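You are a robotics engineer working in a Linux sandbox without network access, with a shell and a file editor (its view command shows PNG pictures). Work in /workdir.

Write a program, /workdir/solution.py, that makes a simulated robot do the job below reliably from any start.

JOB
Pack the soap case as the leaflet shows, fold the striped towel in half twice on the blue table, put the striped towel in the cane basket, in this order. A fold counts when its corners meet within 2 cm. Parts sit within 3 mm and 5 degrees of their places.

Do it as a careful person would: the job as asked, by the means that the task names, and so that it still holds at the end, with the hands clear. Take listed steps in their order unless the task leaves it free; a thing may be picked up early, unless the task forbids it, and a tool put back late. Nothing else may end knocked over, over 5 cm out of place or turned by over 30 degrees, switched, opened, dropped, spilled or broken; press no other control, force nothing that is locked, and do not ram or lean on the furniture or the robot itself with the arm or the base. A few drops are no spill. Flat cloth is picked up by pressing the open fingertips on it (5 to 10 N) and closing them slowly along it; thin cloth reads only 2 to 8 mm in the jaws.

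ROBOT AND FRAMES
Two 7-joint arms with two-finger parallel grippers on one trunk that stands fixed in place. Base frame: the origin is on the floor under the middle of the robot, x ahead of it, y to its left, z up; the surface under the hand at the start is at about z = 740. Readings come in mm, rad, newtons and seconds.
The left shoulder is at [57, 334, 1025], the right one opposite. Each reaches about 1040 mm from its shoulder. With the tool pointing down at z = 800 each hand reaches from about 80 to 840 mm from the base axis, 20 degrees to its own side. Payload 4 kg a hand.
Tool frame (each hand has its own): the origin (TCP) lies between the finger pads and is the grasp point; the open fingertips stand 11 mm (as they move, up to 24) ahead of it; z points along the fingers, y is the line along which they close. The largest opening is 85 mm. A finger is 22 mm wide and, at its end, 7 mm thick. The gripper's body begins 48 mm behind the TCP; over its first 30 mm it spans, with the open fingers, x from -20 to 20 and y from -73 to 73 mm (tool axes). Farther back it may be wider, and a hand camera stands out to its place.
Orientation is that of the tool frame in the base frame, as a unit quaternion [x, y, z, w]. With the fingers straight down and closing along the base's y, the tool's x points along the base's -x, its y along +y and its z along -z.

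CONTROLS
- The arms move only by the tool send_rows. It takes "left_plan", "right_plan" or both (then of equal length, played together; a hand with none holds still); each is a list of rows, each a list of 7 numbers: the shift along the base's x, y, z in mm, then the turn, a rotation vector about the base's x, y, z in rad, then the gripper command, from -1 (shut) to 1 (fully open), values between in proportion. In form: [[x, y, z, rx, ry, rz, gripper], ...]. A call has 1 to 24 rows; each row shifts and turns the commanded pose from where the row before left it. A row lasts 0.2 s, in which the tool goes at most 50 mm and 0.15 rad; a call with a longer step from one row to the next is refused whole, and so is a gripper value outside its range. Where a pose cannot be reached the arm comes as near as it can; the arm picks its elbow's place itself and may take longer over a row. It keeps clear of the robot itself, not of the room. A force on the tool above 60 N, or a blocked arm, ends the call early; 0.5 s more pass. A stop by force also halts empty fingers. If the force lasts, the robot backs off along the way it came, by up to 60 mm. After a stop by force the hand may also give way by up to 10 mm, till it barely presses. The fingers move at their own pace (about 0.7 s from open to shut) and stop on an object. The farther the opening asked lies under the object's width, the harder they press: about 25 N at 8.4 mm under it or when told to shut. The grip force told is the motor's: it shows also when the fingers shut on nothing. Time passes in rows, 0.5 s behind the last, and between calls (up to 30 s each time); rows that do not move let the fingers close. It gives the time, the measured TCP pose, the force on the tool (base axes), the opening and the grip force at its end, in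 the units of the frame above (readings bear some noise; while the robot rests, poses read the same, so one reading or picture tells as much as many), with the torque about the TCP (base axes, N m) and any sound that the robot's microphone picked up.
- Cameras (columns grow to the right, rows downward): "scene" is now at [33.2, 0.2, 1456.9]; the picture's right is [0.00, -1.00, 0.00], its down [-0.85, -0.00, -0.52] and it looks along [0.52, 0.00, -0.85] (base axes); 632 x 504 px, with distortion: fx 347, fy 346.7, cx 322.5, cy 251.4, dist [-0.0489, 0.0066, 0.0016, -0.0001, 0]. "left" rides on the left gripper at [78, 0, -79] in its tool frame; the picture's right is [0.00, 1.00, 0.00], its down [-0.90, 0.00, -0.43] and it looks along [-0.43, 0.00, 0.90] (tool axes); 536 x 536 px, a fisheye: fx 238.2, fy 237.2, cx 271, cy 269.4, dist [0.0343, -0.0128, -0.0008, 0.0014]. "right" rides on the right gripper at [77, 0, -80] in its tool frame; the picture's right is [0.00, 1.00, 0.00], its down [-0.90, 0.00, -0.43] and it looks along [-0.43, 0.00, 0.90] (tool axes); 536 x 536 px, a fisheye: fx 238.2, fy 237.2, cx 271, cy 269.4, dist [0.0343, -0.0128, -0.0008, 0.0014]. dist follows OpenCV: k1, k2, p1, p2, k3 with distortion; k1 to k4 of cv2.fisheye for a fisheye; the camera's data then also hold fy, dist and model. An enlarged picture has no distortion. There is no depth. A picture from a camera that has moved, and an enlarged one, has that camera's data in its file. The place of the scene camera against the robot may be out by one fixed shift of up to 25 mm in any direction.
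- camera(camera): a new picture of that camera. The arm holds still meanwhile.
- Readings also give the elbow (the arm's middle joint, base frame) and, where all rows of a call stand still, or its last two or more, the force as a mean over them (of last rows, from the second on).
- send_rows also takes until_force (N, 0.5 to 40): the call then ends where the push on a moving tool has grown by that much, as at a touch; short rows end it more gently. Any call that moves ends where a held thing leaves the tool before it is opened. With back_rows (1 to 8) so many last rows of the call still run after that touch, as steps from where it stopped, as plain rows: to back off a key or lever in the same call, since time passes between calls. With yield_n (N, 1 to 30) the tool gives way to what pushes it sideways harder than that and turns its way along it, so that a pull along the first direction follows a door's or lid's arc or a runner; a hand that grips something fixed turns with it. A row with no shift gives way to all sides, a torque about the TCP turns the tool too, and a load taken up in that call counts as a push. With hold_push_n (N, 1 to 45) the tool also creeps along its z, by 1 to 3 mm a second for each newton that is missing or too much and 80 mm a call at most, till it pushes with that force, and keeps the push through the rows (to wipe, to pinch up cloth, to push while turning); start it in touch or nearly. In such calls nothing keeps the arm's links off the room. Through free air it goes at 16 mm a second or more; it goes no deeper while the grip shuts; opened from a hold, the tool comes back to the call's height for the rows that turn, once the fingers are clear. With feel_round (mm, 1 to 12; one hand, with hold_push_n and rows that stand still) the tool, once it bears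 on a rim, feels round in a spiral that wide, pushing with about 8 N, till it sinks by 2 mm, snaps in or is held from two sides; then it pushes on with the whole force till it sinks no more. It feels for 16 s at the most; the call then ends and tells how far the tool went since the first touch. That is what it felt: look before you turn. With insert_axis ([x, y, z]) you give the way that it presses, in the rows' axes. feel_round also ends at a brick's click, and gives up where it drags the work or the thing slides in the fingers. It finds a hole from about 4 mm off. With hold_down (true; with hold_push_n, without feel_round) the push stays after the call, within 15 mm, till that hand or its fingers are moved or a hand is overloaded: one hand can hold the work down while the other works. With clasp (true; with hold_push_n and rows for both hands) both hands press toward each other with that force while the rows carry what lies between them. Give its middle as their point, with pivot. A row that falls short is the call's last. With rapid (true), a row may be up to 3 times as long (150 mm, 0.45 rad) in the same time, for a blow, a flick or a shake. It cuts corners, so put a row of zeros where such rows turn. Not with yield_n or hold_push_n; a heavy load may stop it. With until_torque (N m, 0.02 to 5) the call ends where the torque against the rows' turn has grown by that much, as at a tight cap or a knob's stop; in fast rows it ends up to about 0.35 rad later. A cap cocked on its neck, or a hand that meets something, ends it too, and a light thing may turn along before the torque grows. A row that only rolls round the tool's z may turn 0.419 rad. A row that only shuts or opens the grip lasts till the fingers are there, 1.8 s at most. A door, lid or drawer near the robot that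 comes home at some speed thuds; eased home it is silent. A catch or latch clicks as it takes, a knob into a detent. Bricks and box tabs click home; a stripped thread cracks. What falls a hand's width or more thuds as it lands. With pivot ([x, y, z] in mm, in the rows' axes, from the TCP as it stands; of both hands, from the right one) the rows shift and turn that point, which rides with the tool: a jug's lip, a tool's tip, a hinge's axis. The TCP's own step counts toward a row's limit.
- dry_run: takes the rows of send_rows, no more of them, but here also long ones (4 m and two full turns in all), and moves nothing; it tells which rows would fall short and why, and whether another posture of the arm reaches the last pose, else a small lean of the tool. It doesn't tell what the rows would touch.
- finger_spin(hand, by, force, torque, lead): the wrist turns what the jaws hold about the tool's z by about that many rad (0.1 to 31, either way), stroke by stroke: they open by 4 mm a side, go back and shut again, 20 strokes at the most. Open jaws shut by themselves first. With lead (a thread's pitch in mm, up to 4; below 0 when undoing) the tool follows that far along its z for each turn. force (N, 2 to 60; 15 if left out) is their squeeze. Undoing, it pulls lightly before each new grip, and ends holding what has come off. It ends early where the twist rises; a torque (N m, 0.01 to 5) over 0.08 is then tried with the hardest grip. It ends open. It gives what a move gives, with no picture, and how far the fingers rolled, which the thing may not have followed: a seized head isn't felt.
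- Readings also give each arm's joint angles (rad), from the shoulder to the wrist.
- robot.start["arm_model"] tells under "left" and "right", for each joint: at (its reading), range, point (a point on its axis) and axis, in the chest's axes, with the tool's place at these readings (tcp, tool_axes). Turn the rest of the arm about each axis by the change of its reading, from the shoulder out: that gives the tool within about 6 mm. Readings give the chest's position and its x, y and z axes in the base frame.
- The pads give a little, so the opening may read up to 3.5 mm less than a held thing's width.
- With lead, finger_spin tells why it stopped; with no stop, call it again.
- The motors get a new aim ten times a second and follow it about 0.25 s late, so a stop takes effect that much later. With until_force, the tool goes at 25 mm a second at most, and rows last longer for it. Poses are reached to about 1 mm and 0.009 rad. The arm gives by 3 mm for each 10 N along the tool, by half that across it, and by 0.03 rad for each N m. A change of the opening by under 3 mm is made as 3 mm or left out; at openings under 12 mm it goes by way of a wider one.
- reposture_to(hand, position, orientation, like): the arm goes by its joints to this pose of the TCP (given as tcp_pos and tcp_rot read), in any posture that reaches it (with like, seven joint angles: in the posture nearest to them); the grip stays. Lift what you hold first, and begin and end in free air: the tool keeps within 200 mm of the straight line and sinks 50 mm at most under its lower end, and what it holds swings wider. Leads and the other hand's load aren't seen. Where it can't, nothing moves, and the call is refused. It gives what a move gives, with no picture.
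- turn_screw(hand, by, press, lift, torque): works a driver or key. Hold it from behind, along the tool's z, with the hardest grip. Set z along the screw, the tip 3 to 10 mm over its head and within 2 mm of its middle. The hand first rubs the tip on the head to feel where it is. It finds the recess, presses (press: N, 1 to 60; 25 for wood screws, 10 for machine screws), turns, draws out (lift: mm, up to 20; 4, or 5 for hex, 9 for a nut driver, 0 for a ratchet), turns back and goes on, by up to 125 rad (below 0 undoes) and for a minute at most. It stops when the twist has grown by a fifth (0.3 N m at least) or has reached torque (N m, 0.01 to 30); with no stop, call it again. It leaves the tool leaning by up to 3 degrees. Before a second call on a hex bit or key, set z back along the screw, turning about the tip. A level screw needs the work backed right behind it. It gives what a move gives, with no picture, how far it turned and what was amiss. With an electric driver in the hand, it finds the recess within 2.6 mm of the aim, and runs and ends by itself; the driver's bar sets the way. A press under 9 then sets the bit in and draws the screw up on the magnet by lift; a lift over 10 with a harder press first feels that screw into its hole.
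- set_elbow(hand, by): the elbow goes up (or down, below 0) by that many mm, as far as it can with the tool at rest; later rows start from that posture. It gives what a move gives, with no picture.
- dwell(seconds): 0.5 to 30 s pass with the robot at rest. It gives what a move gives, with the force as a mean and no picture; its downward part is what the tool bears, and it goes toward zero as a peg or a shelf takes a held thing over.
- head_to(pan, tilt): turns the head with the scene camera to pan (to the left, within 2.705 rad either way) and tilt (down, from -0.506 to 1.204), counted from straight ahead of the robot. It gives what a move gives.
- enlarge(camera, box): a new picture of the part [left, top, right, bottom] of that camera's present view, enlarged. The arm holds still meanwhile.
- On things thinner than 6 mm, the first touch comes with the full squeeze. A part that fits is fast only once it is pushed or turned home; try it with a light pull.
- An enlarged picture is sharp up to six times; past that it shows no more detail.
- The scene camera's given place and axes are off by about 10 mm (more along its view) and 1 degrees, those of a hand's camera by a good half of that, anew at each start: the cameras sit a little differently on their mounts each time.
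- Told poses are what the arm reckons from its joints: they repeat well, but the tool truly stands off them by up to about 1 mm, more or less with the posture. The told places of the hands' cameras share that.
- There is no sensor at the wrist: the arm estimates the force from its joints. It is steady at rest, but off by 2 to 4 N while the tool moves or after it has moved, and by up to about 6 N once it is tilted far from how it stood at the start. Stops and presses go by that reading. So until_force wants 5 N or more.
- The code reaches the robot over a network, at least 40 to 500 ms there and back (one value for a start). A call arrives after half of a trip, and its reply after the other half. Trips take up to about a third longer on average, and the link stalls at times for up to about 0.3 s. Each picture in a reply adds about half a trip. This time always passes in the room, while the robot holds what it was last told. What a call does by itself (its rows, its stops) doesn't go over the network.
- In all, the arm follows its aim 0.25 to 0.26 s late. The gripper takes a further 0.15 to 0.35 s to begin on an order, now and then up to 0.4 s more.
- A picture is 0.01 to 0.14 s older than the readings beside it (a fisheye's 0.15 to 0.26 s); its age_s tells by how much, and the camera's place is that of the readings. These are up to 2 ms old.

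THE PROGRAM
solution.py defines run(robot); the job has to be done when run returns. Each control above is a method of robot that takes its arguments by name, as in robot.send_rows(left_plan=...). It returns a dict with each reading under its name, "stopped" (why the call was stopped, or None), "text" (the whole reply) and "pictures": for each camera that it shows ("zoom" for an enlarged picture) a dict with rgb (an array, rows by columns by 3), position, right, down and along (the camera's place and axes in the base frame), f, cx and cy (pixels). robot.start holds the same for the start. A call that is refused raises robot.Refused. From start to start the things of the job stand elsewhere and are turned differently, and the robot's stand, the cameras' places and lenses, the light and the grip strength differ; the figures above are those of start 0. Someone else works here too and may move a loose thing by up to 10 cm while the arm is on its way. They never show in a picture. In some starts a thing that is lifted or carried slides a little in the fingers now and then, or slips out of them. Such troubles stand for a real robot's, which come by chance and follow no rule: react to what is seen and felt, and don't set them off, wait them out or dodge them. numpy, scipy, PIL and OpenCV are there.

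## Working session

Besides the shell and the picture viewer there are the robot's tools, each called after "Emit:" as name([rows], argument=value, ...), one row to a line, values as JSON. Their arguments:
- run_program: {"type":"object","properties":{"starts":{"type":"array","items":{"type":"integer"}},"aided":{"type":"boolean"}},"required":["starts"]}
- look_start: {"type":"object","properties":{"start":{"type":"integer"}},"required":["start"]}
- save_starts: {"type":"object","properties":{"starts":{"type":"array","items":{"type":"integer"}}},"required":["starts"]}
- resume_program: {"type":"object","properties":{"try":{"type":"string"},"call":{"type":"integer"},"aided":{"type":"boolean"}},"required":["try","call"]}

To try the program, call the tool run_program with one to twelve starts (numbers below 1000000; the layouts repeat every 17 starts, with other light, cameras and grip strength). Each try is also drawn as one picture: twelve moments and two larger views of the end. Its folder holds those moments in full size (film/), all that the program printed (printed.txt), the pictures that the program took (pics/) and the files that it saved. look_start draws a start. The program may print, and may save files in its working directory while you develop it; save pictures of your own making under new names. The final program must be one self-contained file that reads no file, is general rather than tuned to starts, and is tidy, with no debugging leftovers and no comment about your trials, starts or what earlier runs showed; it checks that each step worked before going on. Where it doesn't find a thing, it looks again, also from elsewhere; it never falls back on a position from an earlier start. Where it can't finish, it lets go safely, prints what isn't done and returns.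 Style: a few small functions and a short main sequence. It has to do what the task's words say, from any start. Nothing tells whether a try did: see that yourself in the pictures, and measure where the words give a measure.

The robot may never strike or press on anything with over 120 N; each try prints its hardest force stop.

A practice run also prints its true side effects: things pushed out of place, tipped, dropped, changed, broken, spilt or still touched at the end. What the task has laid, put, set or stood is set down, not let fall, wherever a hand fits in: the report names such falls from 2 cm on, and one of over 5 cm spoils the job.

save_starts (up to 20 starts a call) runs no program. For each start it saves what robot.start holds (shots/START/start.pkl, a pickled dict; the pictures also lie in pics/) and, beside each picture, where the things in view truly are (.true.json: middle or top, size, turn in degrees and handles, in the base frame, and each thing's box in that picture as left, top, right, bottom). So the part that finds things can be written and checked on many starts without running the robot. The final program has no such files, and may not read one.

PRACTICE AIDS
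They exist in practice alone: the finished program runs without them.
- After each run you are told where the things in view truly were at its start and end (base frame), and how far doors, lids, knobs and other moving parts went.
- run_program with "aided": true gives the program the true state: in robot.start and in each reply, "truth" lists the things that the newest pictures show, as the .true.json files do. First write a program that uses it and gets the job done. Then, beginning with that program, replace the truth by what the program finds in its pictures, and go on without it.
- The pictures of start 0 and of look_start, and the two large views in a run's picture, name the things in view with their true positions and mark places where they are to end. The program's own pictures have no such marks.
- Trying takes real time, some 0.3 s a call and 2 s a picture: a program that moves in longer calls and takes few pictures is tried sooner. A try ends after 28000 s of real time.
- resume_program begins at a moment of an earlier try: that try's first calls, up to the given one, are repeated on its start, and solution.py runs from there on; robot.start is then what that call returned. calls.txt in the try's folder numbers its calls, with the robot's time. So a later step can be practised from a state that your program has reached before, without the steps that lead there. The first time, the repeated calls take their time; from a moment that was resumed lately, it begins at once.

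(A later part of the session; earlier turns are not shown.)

```bash
cd /workdir && cat src/a_head.py src/b_vision.py
```

```text
"""Pack the soap case, fold the striped towel twice and put it in the cane basket.

Lengths are mm and angles rad, in the robot's base frame. A pose is a 4x4 matrix.
"""
import re
from collections import namedtuple

import cv2
import numpy as np
from scipy.optimize import least_squares
from scipy.spatial.transform import Rotation

TABLE = 740.0
X, Y, Z = np.eye(3)


class Trouble(Exception):
    """A step did not work."""


# ---------------------------------------------------------------- geometry

def turn(vector):
    return Rotation.from_rotvec(vector).as_matrix()


def pose(position=(0, 0, 0), rotation=np.eye(3)):
    matrix = np.eye(4)
    matrix[:3, :3], matrix[:3, 3] = rotation, position
    return matrix


def at(point, height=0.0):
    """The point that lies this high over the table, above the given one."""
    return np.array([point[0], point[1], TABLE + height])


def standing(point, yaw, height=0.0):
    return pose(at(point, height), turn(Z * yaw))


def apply(frame, points):
    return np.asarray(points, float) @ frame[:3, :3].T + frame[:3, 3]


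def nudge(frame, step):
    """Shift and turn a frame by six numbers given in its own axes."""
    return frame @ pose(step[:3], turn(step[3:]))


def heading(vector):
    return np.arctan2(vector[1], vector[0])


def flat(vector):
    return np.array([vector[0], vector[1], 0.0]) / np.hypot(vector[0], vector[1])


def wrap(angle, period=2 * np.pi):
    return (angle + period / 2) % period - period / 2


def apart(a, b):
    """Horizontal distance of two poses."""
    return np.linalg.norm(a[:2, 3] - b[:2, 3])


def outline(length, width, height, radius=0.0):
    """Points round a level rectangle whose corners are rounded off."""
    points = []
    for quarter, (a, b) in enumerate(((1, 1), (-1, 1), (-1, -1), (1, -1))):
        for angle in (quarter + np.linspace(0, 1, 9 if radius else 1)) * np.pi / 2:
            points.append((a * (length / 2 - radius) + radius * np.cos(angle),
                           b * (width / 2 - radius) + radius * np.sin(angle), height))
    return points


def solid(length, width, radius, *levels):
    """A convex body from its outline at several (height, inset) levels."""
    return [point for height, inset in levels
            for point in outline(length - 2 * inset, width - 2 * inset, height, max(radius - inset, 0))]


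# ---------------------------------------------------------------- the things

# A part's frame lies in the middle of its underside, with x along its length. top is the height at which its footprint
# shows, span its width between the jaws and tips how high above its underside the fingers end.
Part = namedtuple('Part', 'name colour length width top span tips hull')
SOAP = solid(33, 52, 4, (0, 4), (1.2, 1.2), (4, 0), (30, 0), (32.8, 1.2), (34, 4))
CASE = Part('soap case', 'copper', 175, 79, 28, 0, 0, solid(175, 79, 0, (0, 0), (20.5, 0), (32, 3.5)))
LID = Part('lid', 'copper', 175, 79, 30, 79, 8, solid(175, 79, 0, (0, 0), (30, 0), (35, 6)))
STRAINER = Part('strainer', 'grey', 161, 65, 6, 4, 14, solid(161, 65, 0, (6, 0)))
LAUREL = Part('laurel soap', 'green', 33, 52, 28, 52, 23.5, SOAP)
ROSE = Part('rose soap', 'pink', 33, 52, 28, 52, 23.5, SOAP)
PUMICE = Part('pumice stone', 'grey', 40, 40, 26, 40, 16, solid(40, 40, 20, (0, 3), (8, 0), (26, 0), (34, 3.3)))
HENNA = Part('henna pot', 'gold', 30, 30, 33, 30, 17, solid(30, 30, 15, (0, 2.3), (2, 1.3), (27, 0), (32, 0), (35, 2)))
HOLES = np.array([(side * (11 + 9.8 * i), 11.16 * j, 6) for side in (1, -1) for i in range(7) for j in range(-2, 3)])

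# The leaflet: each part, in order, with its place in the case.
LEAFLET = ((STRAINER, (0, 0, 4)), (LAUREL, (-61.5, 0, 10)), (ROSE, (-22, 0, 10)), (PUMICE, (25, 0, 10)),
           (HENNA, (63.3, 0, 10)), (LID, (0, 0, 22)))
RIM = 32

# Warmth and greenness (see chroma) of each material, counted from those of the table top.
COLOURS = {'table': (0, 0), 'grey': (.48, -.02), 'copper': (1.2, -.08), 'green': (.82, .2), 'pink': (.68, -.22),
           'gold': (1.34, .22), 'red': (1.2, -.42)}
COLOUR_SPREAD = (.2, .08)
INSIDE_CASE = (.8, -.05)


# ---------------------------------------------------------------- seeing

def chroma(rgb):
    """Warmth and greenness of each pixel; neither depends on how brightly it is lit."""
    r, g, b = np.moveaxis(np.log(np.maximum(rgb, 0) + 8), -1, 0)
    return np.stack([r - b, g - (r + b) / 2], -1)


class View:
    """A picture with its camera. mount corrects the told place of the camera, table is the table's colour in it."""

    def __init__(self, picture, mount=np.zeros(6), table=None):
        self.rgb = np.asarray(picture['rgb'], np.float32)
        u, _, vt = np.linalg.svd(np.array([picture['right'], picture['down'], picture['along']]).T)
        self.told = pose(picture['position'], u @ vt)
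        self.frame = nudge(self.told, mount)
        self.focal = np.array([picture['f'], picture.get('fy', picture['f'])])
        self.centre = np.array([picture['cx'], picture['cy']])
        self.fisheye = picture.get('model') == 'fisheye'
        self.dist = np.array(picture.get('dist', [0] * 5), float)
        self.table = self.table_colour() if table is None else table

    def table_colour(self):
        colours = chroma(cv2.blur(self.rgb, (5, 5)))[self.rgb.min(-1) > 30]
        warmth = colours[:, 0]
        return np.median(colours[warmth < np.percentile(warmth, 3) + .12], 0)

    def project(self, points, frame=None):
        frame = self.frame if frame is None else frame
        x, y, z = np.moveaxis((np.asarray(points, float) - frame[:3, 3]) @ frame[:3, :3], -1, 0)
        if self.fisheye:
            radius = np.maximum(np.hypot(x, y), 1e-9)
            angle = np.arctan2(radius, z)
            scale = angle * np.polyval([*self.dist[::-1], 1], angle ** 2) / radius
            return np.stack([x * scale, y * scale], -1) * self.focal + self.centre
        x, y = x / np.maximum(z, 1), y / np.maximum(z, 1)
        k1, k2, p1, p2, k3 = self.dist
        r2 = np.minimum(x * x + y * y, 3)
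        scale = np.polyval([k3, k2, k1, 1], r2)
        return np.stack([x * scale + 2 * p1 * x * y + p2 * (r2 + 2 * x * x),
                         y * scale + p1 * (r2 + 2 * y * y) + 2 * p2 * x * y], -1) * self.focal + self.centre

    def sample(self, points):
        """The picture's colours at a 2-d array of points; black where they are out of view."""
        pixels = self.project(points).astype(np.float32)
        return cv2.remap(self.rgb, pixels[..., 0], pixels[..., 1], cv2.INTER_CUBIC)

    def share(self, rgb):
        """For each material, how surely each pixel shows it."""
        colours = chroma(rgb) - self.table
        fits = {name: np.exp(-(((colours - c) / COLOUR_SPREAD) ** 2).sum(-1) / 2) for name, c in COLOURS.items()}
        fits['glare'] = 20.0 * ((rgb[..., 0] > 240) & (rgb[..., 1] > rgb[..., 2]))
        total = sum(fits.values()) + .02
        return {name: (fit / total * (rgb.max(-1) > 18)).astype(np.float32) for name, fit in fits.items()}

    def contrast(self, rgb):
        """Zero on the table, in shade or not, and above zero on everything that lies on it."""
        return abs((rgb[..., 0] + 8) * np.exp(-self.table[0]) - (rgb[..., 2] + 8))

    def cast(self, points, height=0.0):
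        """Where the rays through these points meet a level plane."""
        rays = np.asarray(points) - self.frame[:3, 3]
        return self.frame[:3, 3] + rays * ((TABLE + height - self.frame[2, 3]) / rays[..., 2:])


def grid(frame, half_x, half_y, step):
    """Points in a frame's xy plane; rows run along its x."""
    x, y = np.meshgrid(np.arange(-half_x, half_x + 1e-6, step), np.arange(-half_y, half_y + 1e-6, step), indexing='ij')
    return apply(frame, np.stack([x, y, 0 * x], -1))


def spot(view, part, around, reach):
    """The pose within reach of a point where the part's footprint suits the colours best, or None."""
    step, half = 2, 2 * int(np.hypot(part.length, part.width) / 4 + 9)
    points = grid(standing(around, 0, part.top), reach + half, reach + half, step)
    share = view.share(view.sample(points))
    own = share[part.colour] + share['glare'] * (part in (CASE, LID, STRAINER, HENNA))
    extra = 0 * own
    if part.colour == 'copper':
        knob = np.clip(cv2.blur(share['gold'], (21, 21)) * 7, 0, 1)
        extra = (knob - 1 if part is LID else -knob) * .6
        own = own + share['gold']
    best = (.75, None)
    for yaw in np.arange(0, np.pi, np.pi / 30) if part.length != part.width else [0]:
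        x, y, _ = np.moveaxis(grid(pose(rotation=turn(-Z * yaw)), half, half, step), -1, 0)
        if part.length == part.width:
            outside = np.hypot(x, y) - part.length / 2
        else:
            outside = np.maximum(abs(x) - part.length / 2, abs(y) - part.width / 2)
        inner = (outside < -1) & (outside > (-8 if part is CASE else -99))
        ring = (outside > 2) & (outside < 12)
        inner, ring = (np.float32(m / m.sum()) for m in (inner, ring))
        score = cv2.filter2D(own, -1, inner - ring / 2) + cv2.filter2D(share['table'], -1, (ring - inner) / 2) + extra
        score[np.abs(points[..., :2] - around[:2]).max(-1) > reach] = 0
        index = np.unravel_index(score.argmax(), score.shape)
        if score[index] > best[0]:
            best = score[index], standing(points[index], yaw)
    spot.score = best[0]  # dev
    return best[1]


def silhouette(view, hull, frame):
    """Points of a convex model that form its outline in the view, and the outline's outward directions on the table."""
    hull = np.array(hull, float)
    shadow = view.cast(apply(frame, hull))
    order = cv2.convexHull(np.float32(shadow[:, :2]), returnPoints=False).ravel()
    corners, sides = hull[order], np.roll(shadow[order], -1, 0) - shadow[order]
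    lengths = np.linalg.norm(sides, axis=1)
    places = np.interp((np.arange(160) + .5) / 160 * lengths.sum(), np.r_[0, lengths.cumsum()], np.arange(len(order) + 1))
    side = places.astype(int)
    points = corners[side] + (places - side)[:, None] * (np.roll(corners, -1, 0) - corners)[side]
    return points, np.cross(sides[side] / lengths[side, None], Z)


def peak(curves):
    """Place and height of each row's maximum, between samples."""
    rows, index = np.arange(len(curves)), curves[:, 1:-1].argmax(1) + 1
    a, b, c = (curves[rows, index + k] for k in (-1, 0, 1))
    return index + np.clip((a - c) / np.minimum(2 * (a - 2 * b + c), -1e-9), -1, 1), b


def varied(frame, free, values):
    step = np.zeros(6)
    step[list(free)] = values
    return nudge(frame, step)


def trace(view, part, frame, free=(0, 1, 5), searches=(7, 3, 1.5), shown=None, signal=None):
    """Fit the part's outline to the picture's edges. Gives the pose and the share of the outline that was met.

    free lists the steps of nudge() that may change; shown picks the model points that nothing hides."""
    free = [k for k in free if k != 5 or part.length != part.width]
    for search in searches:
        points, normals = silhouette(view, part.hull, frame)
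        if shown:
            points, normals = points[shown(points)], normals[shown(points)]
        start = view.cast(apply(frame, points))
        offsets = np.arange(-search - 1, search + 1.01, .25)
        profiles = (signal or view.contrast)(view.sample(start[:, None] + normals[:, None] * offsets[:, None]))
        index, strength = peak(-np.gradient(cv2.GaussianBlur(np.float32(profiles), (9, 1), 2), axis=1))
        found = offsets[0] + index * .25
        weight = np.clip(strength / max(np.median(strength), .3), 0, 1) * (abs(found) < search + .5)

        def misfit(x):
            return ((view.cast(apply(varied(frame, free, x), points)) - start) * normals).sum(1) - found

        scale = np.array([1 if k < 3 else .02 for k in free])
        fit = least_squares(lambda x: np.r_[misfit(x) * weight, x / scale * .05], 0 * scale, loss='cauchy',
                            f_scale=search / 4, x_scale=scale)
        met, frame = np.mean((abs(misfit(fit.x)) < 1) & (weight > .3)), varied(frame, free, fit.x)
    return frame, met


def find_holes(view, frame, search=4.0):
    """Model points and pixels of the strainer's holes that show near where this pose has them."""
    offsets = grid(np.eye(4), 7, 7, .5)
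    model, pixels = [], []
    for hole in HOLES:
        patch = np.log(np.maximum(view.sample(apply(frame, hole + offsets)).mean(-1), 0) + 8)
        dark = cv2.GaussianBlur(patch, (0, 0), 4) - cv2.GaussianBlur(patch, (0, 0), 2)
        i, j = np.unravel_index(np.where(abs(offsets).max(-1) <= search, dark, -1).argmax(), dark.shape)
        (u, v), _ = peak(np.array([dark[i - 1:i + 2, j], dark[i, j - 1:j + 2]]))
        if dark[i, j] > .04 and abs(offsets[i, j]).max() < search:
            model.append(hole)
            pixels.append(view.project(apply(frame, hole + offsets[i, j] + [(u - 1) / 2, (v - 1) / 2, 0])))
    return np.array(model).reshape(-1, 3), np.array(pixels).reshape(-1, 2)


def fit_holes(view, frame, free=(0, 1, 2, 3, 4, 5)):
    """The strainer's pose from its holes, with the holes that agree; None if too few do."""
    for search in (4.5, 2.5):
        model, pixels = find_holes(view, frame, search)
        if len(model) < 18:
            return None

        fit = least_squares(lambda x: (view.project(apply(varied(frame, free, x), model)) - pixels).ravel(),
                            np.zeros(len(free)), loss='cauchy', f_scale=search / 5, x_scale='jac')
        frame, good = varied(frame, free, fit.x), np.linalg.norm(fit.fun.reshape(-1, 2), axis=1) < 1
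    return (frame, model[good], pixels[good]) if good.sum() >= 18 else None


def fit_mount(sightings):
    """How the camera truly sits on its hand, from (view, pose, holes, pixels) of the resting strainer."""
    first = sightings[0][1]
    yaw = heading(first[:, 0])

    def misfit(x):
        errors = []
        for view, frame, model, pixels in sightings:
            same_way = standing(x[6:8], x[8] + np.pi * (frame[:3, 0] @ first[:3, 0] < 0))
            errors.append(view.project(apply(same_way, model), nudge(view.told, x[:6])) - pixels)
        return np.concatenate(errors).ravel()

    fit = least_squares(misfit, np.r_[np.zeros(6), first[:2, 3], yaw], x_scale='jac')
    fit_mount.x = fit.x  # dev
    return fit.x[:6], np.sqrt(np.mean(fit.fun ** 2))
```

```bash
cd /workdir && cat src/c_motion.py src/d_case.py
```

```text
# ---------------------------------------------------------------- moving

LEFT, RIGHT = HANDS = ('left', 'right')
SIDE = {LEFT: 1, RIGHT: -1}
CAMERA = np.array([78.0, 0, -79])
EASY_JOINTS = [-.36, .37, -.6, 1.62, .22, 1.21, 1.29]
CLEAR = 75  # nothing that lies on the table reaches this high


def down(yaw):
    """Fingers straight down. At yaw 0 the hand's camera is on the robot's side of the hand."""
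    return turn(Z * yaw) @ np.diag([-1.0, 1, -1])


def lean(direction, angle):
    """The turn that makes downward fingers point a little along a horizontal direction."""
    return turn(np.cross(direction, Z) * angle)


def tips_ahead(opening):
    return np.sqrt(57.15 ** 2 - (opening / 2 - 4.9) ** 2) - 32


def hand_yaw(hand, frame):
    """The yaw as in down(), counted through the range that this wrist can roll."""
    return SIDE[hand] * ((SIDE[hand] * heading(-frame[:3, 0]) + .3) % (2 * np.pi) - .3)


def raised(frame, height):
    return pose(Z * height) @ frame


def in_reach(hand, frame):
    """The same place, with the fingers leaning outward as far as the arm needs to get there."""
    shoulder, point = np.array([57, 334 * SIDE[hand], 1025]), frame[:3, 3]
    for angle in np.arange(0, .8, .01):
        rotation = lean(flat(point - shoulder), angle) @ frame[:3, :3]
        if np.linalg.norm(point - 310 * rotation[:, 2] - shoulder) < 719:
            break
    return pose(point, rotation)


class Rig:
    """The robot with its latest readings."""

    def __init__(self, robot):
        self.robot, self.state = robot, robot.start
        self.asked = {hand: 85.0 for hand in HANDS}
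        self.mount = {name: np.zeros(6) for name in (LEFT, RIGHT, 'scene')}
        self.table = {}

    def tool(self, hand):
        return pose(self.state[hand + '_tcp_pos'], Rotation.from_quat(self.state[hand + '_tcp_rot']).as_matrix())

    def opening(self, hand):
        return self.state[hand + '_opening']

    def look(self, camera=LEFT):
        picture = self.robot.camera(camera=camera)['pictures'][camera]
        view = View(picture, self.mount[camera], self.table.get(camera))
        self.table[camera] = view.table
        keep(self, camera, picture)  # dev
        return view

    def closer(self, view, points):
        """An enlarged picture of these points of the left hand's present view."""
        pixels = view.project(points)
        middle, half = (pixels.min(0) + pixels.max(0)) / 2, np.ptp(pixels, axis=0).max() / 2 + 8
        box = np.clip(np.r_[middle - half, middle + half], 0, len(view.rgb) - 1)
        picture = self.robot.enlarge(camera=LEFT, box=[int(x) for x in box])['pictures']['zoom']
        keep(self, 'zoom', picture)  # dev
        return View(picture, self.mount[LEFT], view.table)

    def row(self, hand, shift=(0, 0, 0), spin=(0, 0, 0)):
        return [float(x) for x in (*shift, *spin, np.clip(self.asked[hand] / 42.5 - 1, -1, 1))]

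    def play(self, plans, **options):
        """Send the rows of one or both hands. Gives the reason if they were stopped."""
        for first in range(0, len(next(iter(plans.values()))), 24):
            rows = {hand + '_plan': plan[first:first + 24] for hand, plan in plans.items()}
            self.state = self.robot.send_rows(**rows, **options)
            if self.state['stopped']:
                log('    stop', self.state['stopped'][:70])  # dev
                return self.state['stopped']
        return None

    def plan(self, paths, step, settle):
        """Rows that take each hand through its list of poses, all hands in time with each other."""
        plans = {hand: [] for hand in paths}
        now = {hand: self.tool(hand) for hand in paths}
        for goals in zip(*paths.values()):
            legs = {}
            for hand, goal in zip(paths, goals):
                roll = hand_yaw(hand, goal) - hand_yaw(hand, now[hand])
                tilt = Rotation.from_matrix(goal[:3, :3] @ (turn(Z * roll) @ now[hand][:3, :3]).T).as_rotvec()
                legs[hand] = goal[:3, 3] - now[hand][:3, 3], roll, tilt
                now[hand] = goal
            count = int(max(1 + max(np.linalg.norm(shift) / step, np.hypot(roll, np.linalg.norm(tilt)) / .14)
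                            for shift, roll, tilt in legs.values()))
            for hand, (shift, roll, tilt) in legs.items():
                turns = [turn(turn(Z * roll * (s - 1)) @ tilt * s) @ turn(Z * roll * s) for s in np.linspace(0, 1, count + 1)]
                plans[hand] += [self.row(hand, shift / count, Rotation.from_matrix(b @ a.T).as_rotvec())
                                for a, b in zip(turns, turns[1:])]
        return {hand: rows + [self.row(hand)] * settle for hand, rows in plans.items()}

    def move(self, paths, step=45, settle=1):
        """Follow the paths through free air and make sure that the hands arrive."""
        stop = self.play(self.plan(paths, step, settle))
        if stop and 'left the tool' in stop:
            stop = self.play(self.plan({hand: path[-1:] for hand, path in paths.items()}, step, settle))
        for hand, path in paths.items():
            if stop or np.linalg.norm(self.tool(hand)[:3, 3] - path[-1][:3, 3]) > 10:
                raise Trouble(f'the {hand} hand did not get to its place')

    def go(self, hand, *path, **options):
        self.move({hand: [in_reach(hand, frame) for frame in path]}, **options)

    def feel(self, hand, goal, step=5, force=7):
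        """Go slowly toward a pose till something is touched. Gives the height that was still missing."""
        self.play(self.plan({hand: [goal]}, step, 0), until_force=force)
        return self.tool(hand)[2, 3] - goal[2, 3]

    def jaws(self, opening, *hands, rows=3):
        self.asked.update({hand: opening for hand in hands})
        self.play({hand: [self.row(hand)] * rows for hand in hands})

    def rise(self, hand, height=CLEAR + 30, step=30):
        """Go straight up till the tool point is this high above the table."""
        tool = self.tool(hand)
        if tool[2, 3] < TABLE + height - 1:
            self.go(hand, raised(tool, TABLE + height - tool[2, 3]), step=step, settle=0)

    def ready(self, hand, point):
        """Bring an arm, by its joints, into the posture that leaves its wrist the widest roll."""
        self.state = self.robot.reposture_to(
            hand=hand, position=list(point), like=EASY_JOINTS,
            orientation=Rotation.from_matrix(down(SIDE[hand] * np.pi / 2)).as_quat().tolist())


def camera_over(point, height, yaw):
    """The tool pose that puts the hand's camera this high above a point of the table."""
    return pose(at(point, height) - down(yaw) @ CAMERA, down(yaw))


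# ---------------------------------------------------------------- the soap case

PARTS_AREA = np.array([600.0, 330, TABLE])
SURVEY_POINTS = ((580, 270), (560, 430), (500, 120), (680, 330))


def measure(view, part, around, reach):
    """The pose of a part that stands within reach of a point, or None."""
    frame = spot(view, part, around, reach)
    if frame is None:
        return None
    frame, met = trace(view, part, frame)
    if part is STRAINER:
        holes = fit_holes(view, frame, free=(0, 1, 5))
        frame = holes[0] if holes else frame
    return frame if met > .5 else None


def survey(rig, known, needed):
    """Look over the parts from high up, from one place after another till the needed one shows."""
    rig.rise(LEFT)
    for point in SURVEY_POINTS:
        rig.go(LEFT, camera_over(point, 390, np.pi / 2), settle=2)
        view = rig.look()
        seen = {part.name: spot(view, part, PARTS_AREA, 320) for part in (CASE, *(part for part, _ in LEAFLET))}
        known.update({name: frame for name, frame in seen.items() if frame is not None})
        if seen[needed.name] is not None:
            return
    raise Trouble(f'the {needed.name} is not to be seen')


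def locate(rig, known, part, vantage):
    """Measure a part from the tool pose that vantage gives for it, following it if it is no longer where it was."""
    for _ in range(6):
        if part.name not in known:
            survey(rig, known, part)
        before = known.pop(part.name)
        rig.go(LEFT, vantage(before), settle=2)
        view = rig.look()
        frame = measure(view, part, before[:3, 3], 30)
        if frame is None:
            frame = measure(view, part, before[:3, 3], 130)
        if frame is not None:
            known[part.name] = frame
            if apart(frame, before) < 20 and abs(wrap(heading(frame[:, 0]) - heading(before[:, 0]), np.pi)) < .25:
                return frame, view
    raise Trouble(f'the {part.name} could not be measured')


def calibrate(rig, known):
    """Find how the left camera sits on its hand by looking at the strainer's holes from three sides."""
    for _ in range(4):
        sightings = []
        for yaw, shift, height in ((1.6, (40, -30, 0), 200), (4.4, (0, 0, 0), 175), (3.0, (-10, 50, 0), 220)):
            frame, view = locate(rig, known, STRAINER, lambda f: camera_over(f[:3, 3] + shift, height, yaw))
            holes = fit_holes(view, frame)
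            sightings += [(view, *holes)] if holes else []
        if len(sightings) == 3:
            mount, error = fit_mount(sightings)
            log('mount', mount.round(3), error)  # dev
            if error < .45:
                rig.mount[LEFT] = mount
                known.clear()
                return
    raise Trouble("the hand's camera could not be calibrated")


def room_for_fingers(known, part, yaw):
    """The least gap between the open fingers round a part and the other parts."""
    centre = known[part.name][:3, 3]
    tips = [centre + turn(Z * yaw) @ (x, side * (part.span / 2 + 14), 0) for x in (-11, 11) for side in (1, -1)]
    gaps = [25]
    for other in (CASE, *(p for p, _ in LEAFLET)):
        if other is not part and other.name in known:
            local = abs(apply(np.linalg.inv(known[other.name]), tips))
            gaps.append(np.maximum(local[:, 0] - other.length / 2, local[:, 1] - other.width / 2).min())
    return min(gaps)


def grasp_pose(known, part, frame):
    """Where the tool takes a part. Far out it leans, which keeps the camera off the leaflet."""
    if part.length == part.width:
        yaws = np.arange(.4, 3, .2)
    else:
        across = heading(frame[:, 0]) + np.pi / 2 * (part is STRAINER)
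        yaws = [yaw for yaw in across % np.pi + np.array([0, np.pi]) if .2 < yaw < 5.6]
    far = frame[0, 3] > 680
    liked = np.pi if part is STRAINER else 1.0 if far else 1.8
    yaw = min(yaws, key=lambda a: abs(a - liked) - room_for_fingers({**known, part.name: frame}, part, a) / 5)
    pitch = .25 * (far and np.cos(yaw) < -.6 and part is not LID)
    rotation = in_reach(LEFT, pose(at(frame[:3, 3], 45), lean(down(yaw)[:, 0], pitch) @ down(yaw)))[:3, :3]
    tips = frame[:3, 3] + Z * (part.tips + 11 * abs(rotation[2, 0]))
    return pose(tips - rotation[:, 2] * tips_ahead(part.span), rotation)


def holds(rig, part):
    return max(part.span - 5, .7) < rig.opening(LEFT) < part.span + 3


def squared(held, part):
    """The pose in the hand once the jaws have centred the part and squared it to their pads."""
    up = held[:3, 2] * (1, 0, 1) / np.hypot(held[0, 2], held[2, 2])
    axes = (Y, np.cross(up, Y), up) if part is STRAINER else (np.cross(-Y, up), -Y, up)
    return pose(held[:3, 3] * (1, 0, 1), np.array(axes).T)


def grip(rig, part, frame, grasp):
    """Come down round a part and shut the jaws. Gives its pose in the tool's frame."""
    rig.asked[LEFT] = min(85, max(part.span + 13, 30))
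    rig.go(LEFT, raised(grasp, 44 - part.tips), step=25, settle=0)
    if rig.feel(LEFT, grasp) > 3:
        raise Trouble(f'the fingers met something on the way to the {part.name}')
    rig.jaws(0, LEFT, rows=4)
    log('   grip', rig.opening(LEFT), rig.state['left_grip_force'], (rig.tool(LEFT) - grasp)[:3, 3].round(1))  # dev
    if not holds(rig, part):
        raise Trouble(f'the {part.name} is not in the jaws')
    return squared(np.linalg.inv(rig.tool(LEFT)) @ frame, part)


def let_go(rig):
    rig.jaws(np.clip(rig.opening(LEFT) + 8, 20, 85), LEFT)
    rig.rise(LEFT, CLEAR + 45)


def seen_in_hand(rig, view, part, held):
    """The part's pose in the hand as the picture shows it, for it may have slid."""
    tool = rig.tool(LEFT)
    if not holds(rig, part):
        raise Trouble(f'the {part.name} has slipped out')
    if part is STRAINER:
        fit = fit_holes(view, tool @ held)
        seen, met = (fit[0], len(fit[1]) / 40) if fit else (tool @ held, 0)
    else:
        def shown(points):
            return points[:, 0] > 25 if part is LID else (abs(points[:, 0]) > 11) | (points[:, 2] < part.tips - 10)

        seen, met = trace(view, part, tool @ held, (0, 2), shown=shown)
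        log('   xz', (np.linalg.inv(tool @ held) @ seen)[:3, 3].round(1), round(met, 2))  # dev
        if abs((seen - tool @ held)[2, 3]) < 2.5:
            seen, met = trace(view, part, tool @ held, (0,), (3, 1.5), shown)
    inhand(rig, part, tool @ held, seen, met)  # dev
    return np.linalg.inv(tool) @ seen if met > .5 else held


def case_axes(frame):
    """The case's frame with x toward the robot's right, as on the leaflet."""
    return frame if frame[1, 0] < 0 else frame @ pose(rotation=turn(Z * np.pi))


def find_case(rig, known, vantage, filled):
    """The case's pose and the picture it came from. The holes of the strainer in it tell it best."""
    before = known.get(CASE.name)  # dev
    case, view = locate(rig, known, CASE, vantage)
    holes = filled and fit_holes(view, raised(case, 4), (0, 1, 5))
    if holes and apart(holes[0], case) < 2:
        case = raised(holes[0], -4)
    elif not filled:
        case = trace(rig.closer(view, apply(case, CASE.hull)), CASE, case, searches=(1.5, 1))[0]
    known[CASE.name] = case_axes(case)
    note(rig, 'case', CASE, case, before)  # dev
    return known[CASE.name], view


def tool_for(place, held):
    """The tool pose that puts a held part in its place; of the two ways round, the one that suits the wrist."""
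    ways = [place @ pose(rotation=turn(Z * half)) @ np.linalg.inv(held) for half in (0, np.pi)]
    return min(ways, key=lambda tool: abs(hand_yaw(LEFT, tool) - 2.4))


def aim(rig, known, part, held):
    """Bring the held part near the case and look at both. Gives the case's pose and the pose in the hand."""
    def vantage(case):
        rotation = tool_for(case, held)[:3, :3]
        shift, height = (5, 180) if part is LID else (-15, 210)
        return pose(at(case[:3, 3] + flat(rotation[:, 0]) * shift, height) - rotation @ CAMERA, rotation)

    if part is not LID:
        case, view = find_case(rig, known, vantage, part is not STRAINER)
        return case, seen_in_hand(rig, view, part, held)
    case = known[CASE.name]
    rig.go(LEFT, vantage(case), settle=2)
    view, side = rig.look(), rig.tool(LEFT)[:3, 0] @ case[:3, 0]
    seen, met = trace(view, CASE, case, shown=lambda points: points[:, 0] * side > 30)
    log('   case under lid', (seen - case)[:2, 3].round(1), round(met, 2))  # dev
    if met < .6 or apart(seen, case) > 2:
        raise Trouble('the soap case has moved')
    return case, seen_in_hand(rig, view, part, held)


def insert(rig, part, place, held):
    """Lower the held part into its place, trying a little to each side if it meets the rim."""
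    goal, depth = tool_for(place, held), TABLE + RIM - place[2, 3]
    rig.go(LEFT, raised(goal, depth + CLEAR - RIM), raised(goal, depth + 18), step=30, settle=0)
    for shift in ((0, 0), (1, 0), (-1, 0), (0, 1), (0, -1), (1, 1), (-1, -1), (1, -1), (-1, 1)):
        target = pose(place[:3, :2] @ shift * .8) @ goal
        rig.go(LEFT, raised(target, depth + 4), step=10, settle=0)
        missing = rig.feel(LEFT, raised(target, -1), step=3) - 1
        log('   down', shift, 'missing %.1f' % missing, (rig.tool(LEFT) - target)[:2, 3].round(1), rig.state['left_contact_force'], sound(rig))  # dev
        if not holds(rig, part):
            return
        if missing < 4:
            rig.feel(LEFT, raised(target, -8), step=1.5, force=12 if part is LID else 6)
            log('   press %.1f' % (rig.tool(LEFT) - target)[2, 3], sound(rig))  # dev
            return
    raise Trouble(f'the {part.name} does not go in')


def put_back(rig, part, grasp):
    """Set what the hand may still hold down where it was taken."""
    if holds(rig, part):
        rig.rise(LEFT, grasp[2, 3] - TABLE + CLEAR)
        rig.go(LEFT, raised(grasp, CLEAR), raised(grasp, 20), step=30, settle=0)
        rig.feel(LEFT, raised(grasp, -3))
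    let_go(rig)


def carry_in(rig, known, part, where):
    """Take a part from the table and set it in its place in the case."""
    rig.asked[LEFT] = min(85, max(part.span + 13, 30))
    frame, _ = locate(rig, known, part, lambda f: raised(grasp_pose(known, part, f), CLEAR + 5 - part.tips))
    note(rig, 'pick', part, frame)  # dev
    grasp = grasp_pose(known, part, frame)
    try:
        held = grip(rig, part, frame, grasp)
        rig.go(LEFT, raised(grasp, 12), raised(grasp, CLEAR), step=20, settle=0)
        case, held = aim(rig, known, part, held)
        insert(rig, part, case @ pose(where), held)
    except Trouble:
        put_back(rig, part, grasp)
        raise
    let_go(rig)


def inspect(rig, known, part, where):
    """Look at the case from above. Gives the part's place and its pose, or None if it is not near that place."""
    def vantage(case):
        return camera_over(apply(case, (where[0] / 3, 0, 0)), 190, hand_yaw(LEFT, rig.tool(LEFT)))

    if part is LID:
        place = known[CASE.name] @ pose(where)
        rig.go(LEFT, vantage(known[CASE.name]), settle=2)
        frame, met = trace(rig.look(), LID, place, (0, 1, 2, 5))
        return place, frame if met > .6 else None
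    case, view = find_case(rig, known, vantage, True)
    place = case @ pose(where)
    if part is STRAINER:
        holes = fit_holes(view, place)
        return place, holes[0] if holes else None
    toward = (np.array(COLOURS[part.colour]) - INSIDE_CASE) / np.square(COLOUR_SPREAD)
    frame, met = trace(view, part, place, signal=lambda rgb: chroma(rgb) @ (200 * toward / np.linalg.norm(toward)))
    return place, frame if met > .5 else None


def misplaced(place, frame):
    """How far a part is from its place, as a share of what is allowed."""
    offset = np.linalg.inv(place) @ frame
    return max(np.linalg.norm(offset[:3, 3]) / 3, np.linalg.norm(Rotation.from_matrix(offset[:3, :3]).as_rotvec()) / .087)


def adjust(rig, part, frame, place):
    """Take a part that stands a little off in the case, and set it right."""
    upright = pose(rotation=down(np.pi / 2 * (part is STRAINER))) @ pose(-Z * (part.tips + tips_ahead(part.span)))
    grasp = tool_for(frame, np.linalg.inv(upright))
    rig.asked[LEFT] = min(85, max(part.span + 13, 30))
    rig.go(LEFT, raised(grasp, CLEAR - part.tips), settle=0)
    goal = tool_for(place, grip(rig, part, frame, grasp))
    rig.go(LEFT, raised(grasp, 4), raised(goal, 4), step=4)
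    rig.feel(LEFT, raised(goal, -3), step=1.5, force=6)
    let_go(rig)


def pack(rig, known, part, where):
    """Get one part into its place, looking each time how it has come to stand."""
    place = frame = None
    for _ in range(6):
        try:
            if frame is None:
                carry_in(rig, known, part, where)
            else:
                adjust(rig, part, frame, place)
        except Trouble as trouble:
            print(f'Trying again: {trouble}.')
            log('TROUBLE', trouble)  # dev
            let_go(rig)
            find_case(rig, known, lambda case: camera_over(case[:3, 3], 190, np.pi / 2), part is not STRAINER)
        place, frame = inspect(rig, known, part, where)
        report(rig, part, place, frame)  # dev
        if frame is not None and misplaced(place, frame) < .6:
            known.pop(part.name, None)
            return
    raise Trouble(f'the {part.name} is not in its place')


def pack_case(rig):
    known = {}
    calibrate(rig, known)
    survey(rig, known, CASE)
    for part, where in LEAFLET:
        pack(rig, known, part, where)
```

```bash
cd /workdir && cat dev/devtools.py dev/m1.py dev/build.sh dev/dat.py dev/t4.py dev/t6.py
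```

```text
# ---- dev tools
import os, pickle, traceback
START = int(os.getcwd().split('start')[-1].split('_')[0]) if '_start' in os.getcwd() else 0
KEPT = []; TRUE = {}
NAMES = {'soap case': 'copper soap case', 'lid': 'copper case lid', 'strainer': 'soap strainer'}
def log(*a):
    with open('log.txt', 'a') as f: print(*a, file=f)
def keep(rig, camera, picture):
    import inspect
    KEPT.append(dict(tag='/'.join(f.function for f in inspect.stack()[2:5]), cam=camera, pic=picture, tool={h: rig.tool(h) for h in HANDS}, mount=rig.mount[LEFT], table=dict(rig.table), time=rig.state['time'], opening=rig.opening(LEFT), truth=dict(TRUE), notes=[]))
def sound(rig):
    return [l for l in rig.state['text'].split('\n') if 'sound' in l.lower() or 'click' in l.lower() or 'thud' in l.lower()]
def note(rig, tag, part, frame, before=None):
    KEPT[-1]['notes'].append((tag, part.name, frame))
    t = TRUE.get(NAMES.get(part.name, part.name)); s = ''
    if t: s += ' true%s' % (frame[:2, 3] - t['centre'][:2]).round(1)
    if before is not None: s += ' moved%s %.2f' % ((frame - before)[:2, 3].round(1), np.degrees(wrap(heading(frame[:, 0]) - heading(before[:, 0]), np.pi)))
    log('%.0f' % rig.state['time'], tag, part.name, s)
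def report(rig, part, place, frame):
    c, t = TRUE.get('copper soap case'), TRUE.get(NAMES.get(part.name, part.name)); s = ''
    if c and t: s = 'true %s foot %d yaw %d tilt %d' % ((turn(-Z * heading(place[:, 0])) @ (np.array(t['centre']) - c['centre']))[:2].round(1), t['foot_top_z'][0], (t['yaw'] - c['yaw'] + 90) % 180 - 90, t['tilt'])
    log('   =>', part.name, None if frame is None else (np.linalg.inv(place) @ frame)[:3, 3].round(1), frame is not None and round(misplaced(place, frame), 2), s)
def inhand(rig, part, want, seen, met):
    d = np.linalg.inv(want) @ seen; t = TRUE.get(NAMES.get(part.name, part.name)); s = ''
    KEPT[-1]['notes'].append(('inhand', part.name, want))
    if t: s = 'true %s tilt %d' % ((apply(np.linalg.inv(want), t['centre']) - Z * t['size'][2] / 2).round(1), t['tilt'])
    log('   in hand', d[:3, 3].round(1), np.degrees(Rotation.from_matrix(d[:3, :3]).as_rotvec()).round(1), round(met, 2), s)
class Spy:
    def __init__(self, robot): self.r = robot; self.start = robot.start; self.Refused = robot.Refused
    def __getattr__(self, name):
        def call(**kw):
            r = getattr(self.r, name)(**kw)
            if name in ('camera', 'enlarge'): TRUE.update({t['name']: t for t in r.get('truth') or []})
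            return r
        return call
def dev_run(robot, main):
    TRUE.update({t['name']: t for t in robot.start.get('truth') or []})
    try: main(Spy(robot))
    except Exception: log(traceback.format_exc()[-500:])
    robot.head_to(pan=2.6, tilt=-.4)
    pickle.dump(KEPT, open('data.pkl', 'wb'))
def main(robot):
    rig = Rig(robot)
    rig.ready(RIGHT, (420, -380, 1040)); rig.ready(LEFT, (520, 340, 1040))
    pack_case(rig); log('done', rig.state['time'])
def run(robot): dev_run(robot, main)
#!/bin/bash
# usage: build.sh main.py
cd /workdir; cat src/a_head.py src/b_vision.py src/c_motion.py src/d_case.py $(ls src/e_*.py 2>/dev/null) dev/devtools.py $1 > solution.py; python3 -c "exec(open('solution.py').read())" && python3 -m pyflakes solution.py 2>/dev/null | head
import sys,glob,pickle; sys.path.insert(0,'/workdir/dev')
import numpy as np, cv2
def data(pat='034'):
    for d in sorted(glob.glob(f'/workdir/runs/{pat}_start*')):
        yield int(d.split('start')[1]), pickle.load(open(d+'/data.pkl','rb'))
def tr(s,name): return next((t for t in s['truth'] or [] if t['name']==name),None)
def sheet(ims,cols,out='/workdir/my/a.png'):
    h=max(i.shape[0] for i in ims); w=max(i.shape[1] for i in ims)
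    ims=[np.pad(i if i.ndim==3 else np.dstack([i]*3),((0,h-i.shape[0]),(0,w-i.shape[1]),(0,0))) for i in ims]
    ims+=[ims[0]*0]*(-len(ims)%cols)
    cv2.imwrite(out,np.vstack([np.hstack(ims[i:i+cols]) for i in range(0,len(ims),cols)])[...,::-1].astype(np.uint8))
from t1 import *
exec(open('/workdir/src/c_motion.py').read()+open('/workdir/src/d_case.py').read())
P={p.name:p for p,_ in PARTS}; TN={p.name:n for p,n in PARTS}; W={p.name:w for p,w in LEAFLET}
V=lambda s: View(s['pic'],s['mount'],s['table']['left'])
def dd(a,b):
    d=np.linalg.inv(a)@b; return '%5.1f%5.1f%5.1f'%(d[0,3],d[2,3],np.degrees(Rotation.from_matrix(d[:3,:3]).as_rotvec()[1]))
if __name__=='__main__':
  for n,D in data(sys.argv[1]):
    for i,s in enumerate(D):
        for tag,name,f in s['notes']:
            if tag=='pick':
                p=P[name]; last=p
                if p is STRAINER: continue
                held=squared(np.linalg.inv(D[i+1]['tool']['left'])@f,p)
                if held[0,0]<0: held=held@pose(rotation=turn(Z*np.pi))
                if p.length==p.width: held[:3,:3]=np.array([np.cross(-Y,held[:3,2]),-Y,held[:3,2]]).T
                o=[]
                for q in D[i+1:i+3]:
                    g=q['tool']['left']@held
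                    sh=(lambda x:x[:,0]>20) if p is LID else (lambda x:(abs(x[:,0])>9)|(x[:,2]<p.tips-8))
                    for fr in ((0,),(0,2),(0,2,4)):
                        r,m=trace(V(q),p,g,fr,(5,2.5,1.5),sh); o.append(dd(g,r)[:5*len(fr)]+'[%.1f]'%m)
                    o.append('|')
                print(n,name[:5],*o,end=' ')
            if tag=='after':
                v=V(s); case=case_axes(f); h=fit_holes(v,case@pose((0,0,4)),(0,1,5))
                if last is STRAINER: continue
                r,m=settle(v,last,case@pose(W[last.name])); d=np.linalg.inv(case@pose(W[last.name]))@r
                print('S',d[:2,3].round(1),round(m,2),'H',h and (np.linalg.inv(case)@h[0])[:2,3].round(1))
    print()
from t4 import *
ims=[]
for n,D in data('035'):
    for s in [s for s in D if s['notes'] and s['notes'][0][0]=='after'][3:]:
        v=V(s); case=case_axes(s['notes'][0][2]); f=case@pose(W['pumice stone'])
        G=v.sample(grid(f@pose((0,0,28)),32,32,.4)); L=np.log(np.maximum(G.mean(-1),0)+8)
        E=abs(cv2.GaussianBlur(L,(0,0),1.2)-cv2.GaussianBlur(L,(0,0),3)); Em=cv2.medianBlur(np.uint8(np.clip(E*6000,0,255)),11)
        c=chroma(cv2.GaussianBlur(G,(0,0),1.5))[...,0]-v.table[0]
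        ims.append(np.vstack([G.clip(0,255),np.dstack([Em]*3),np.dstack([np.clip((1.0-c)*400,0,255)]*3)]))
sheet([cv2.resize(i,None,fx=1.4,fy=1.4) for i in ims],7)
```

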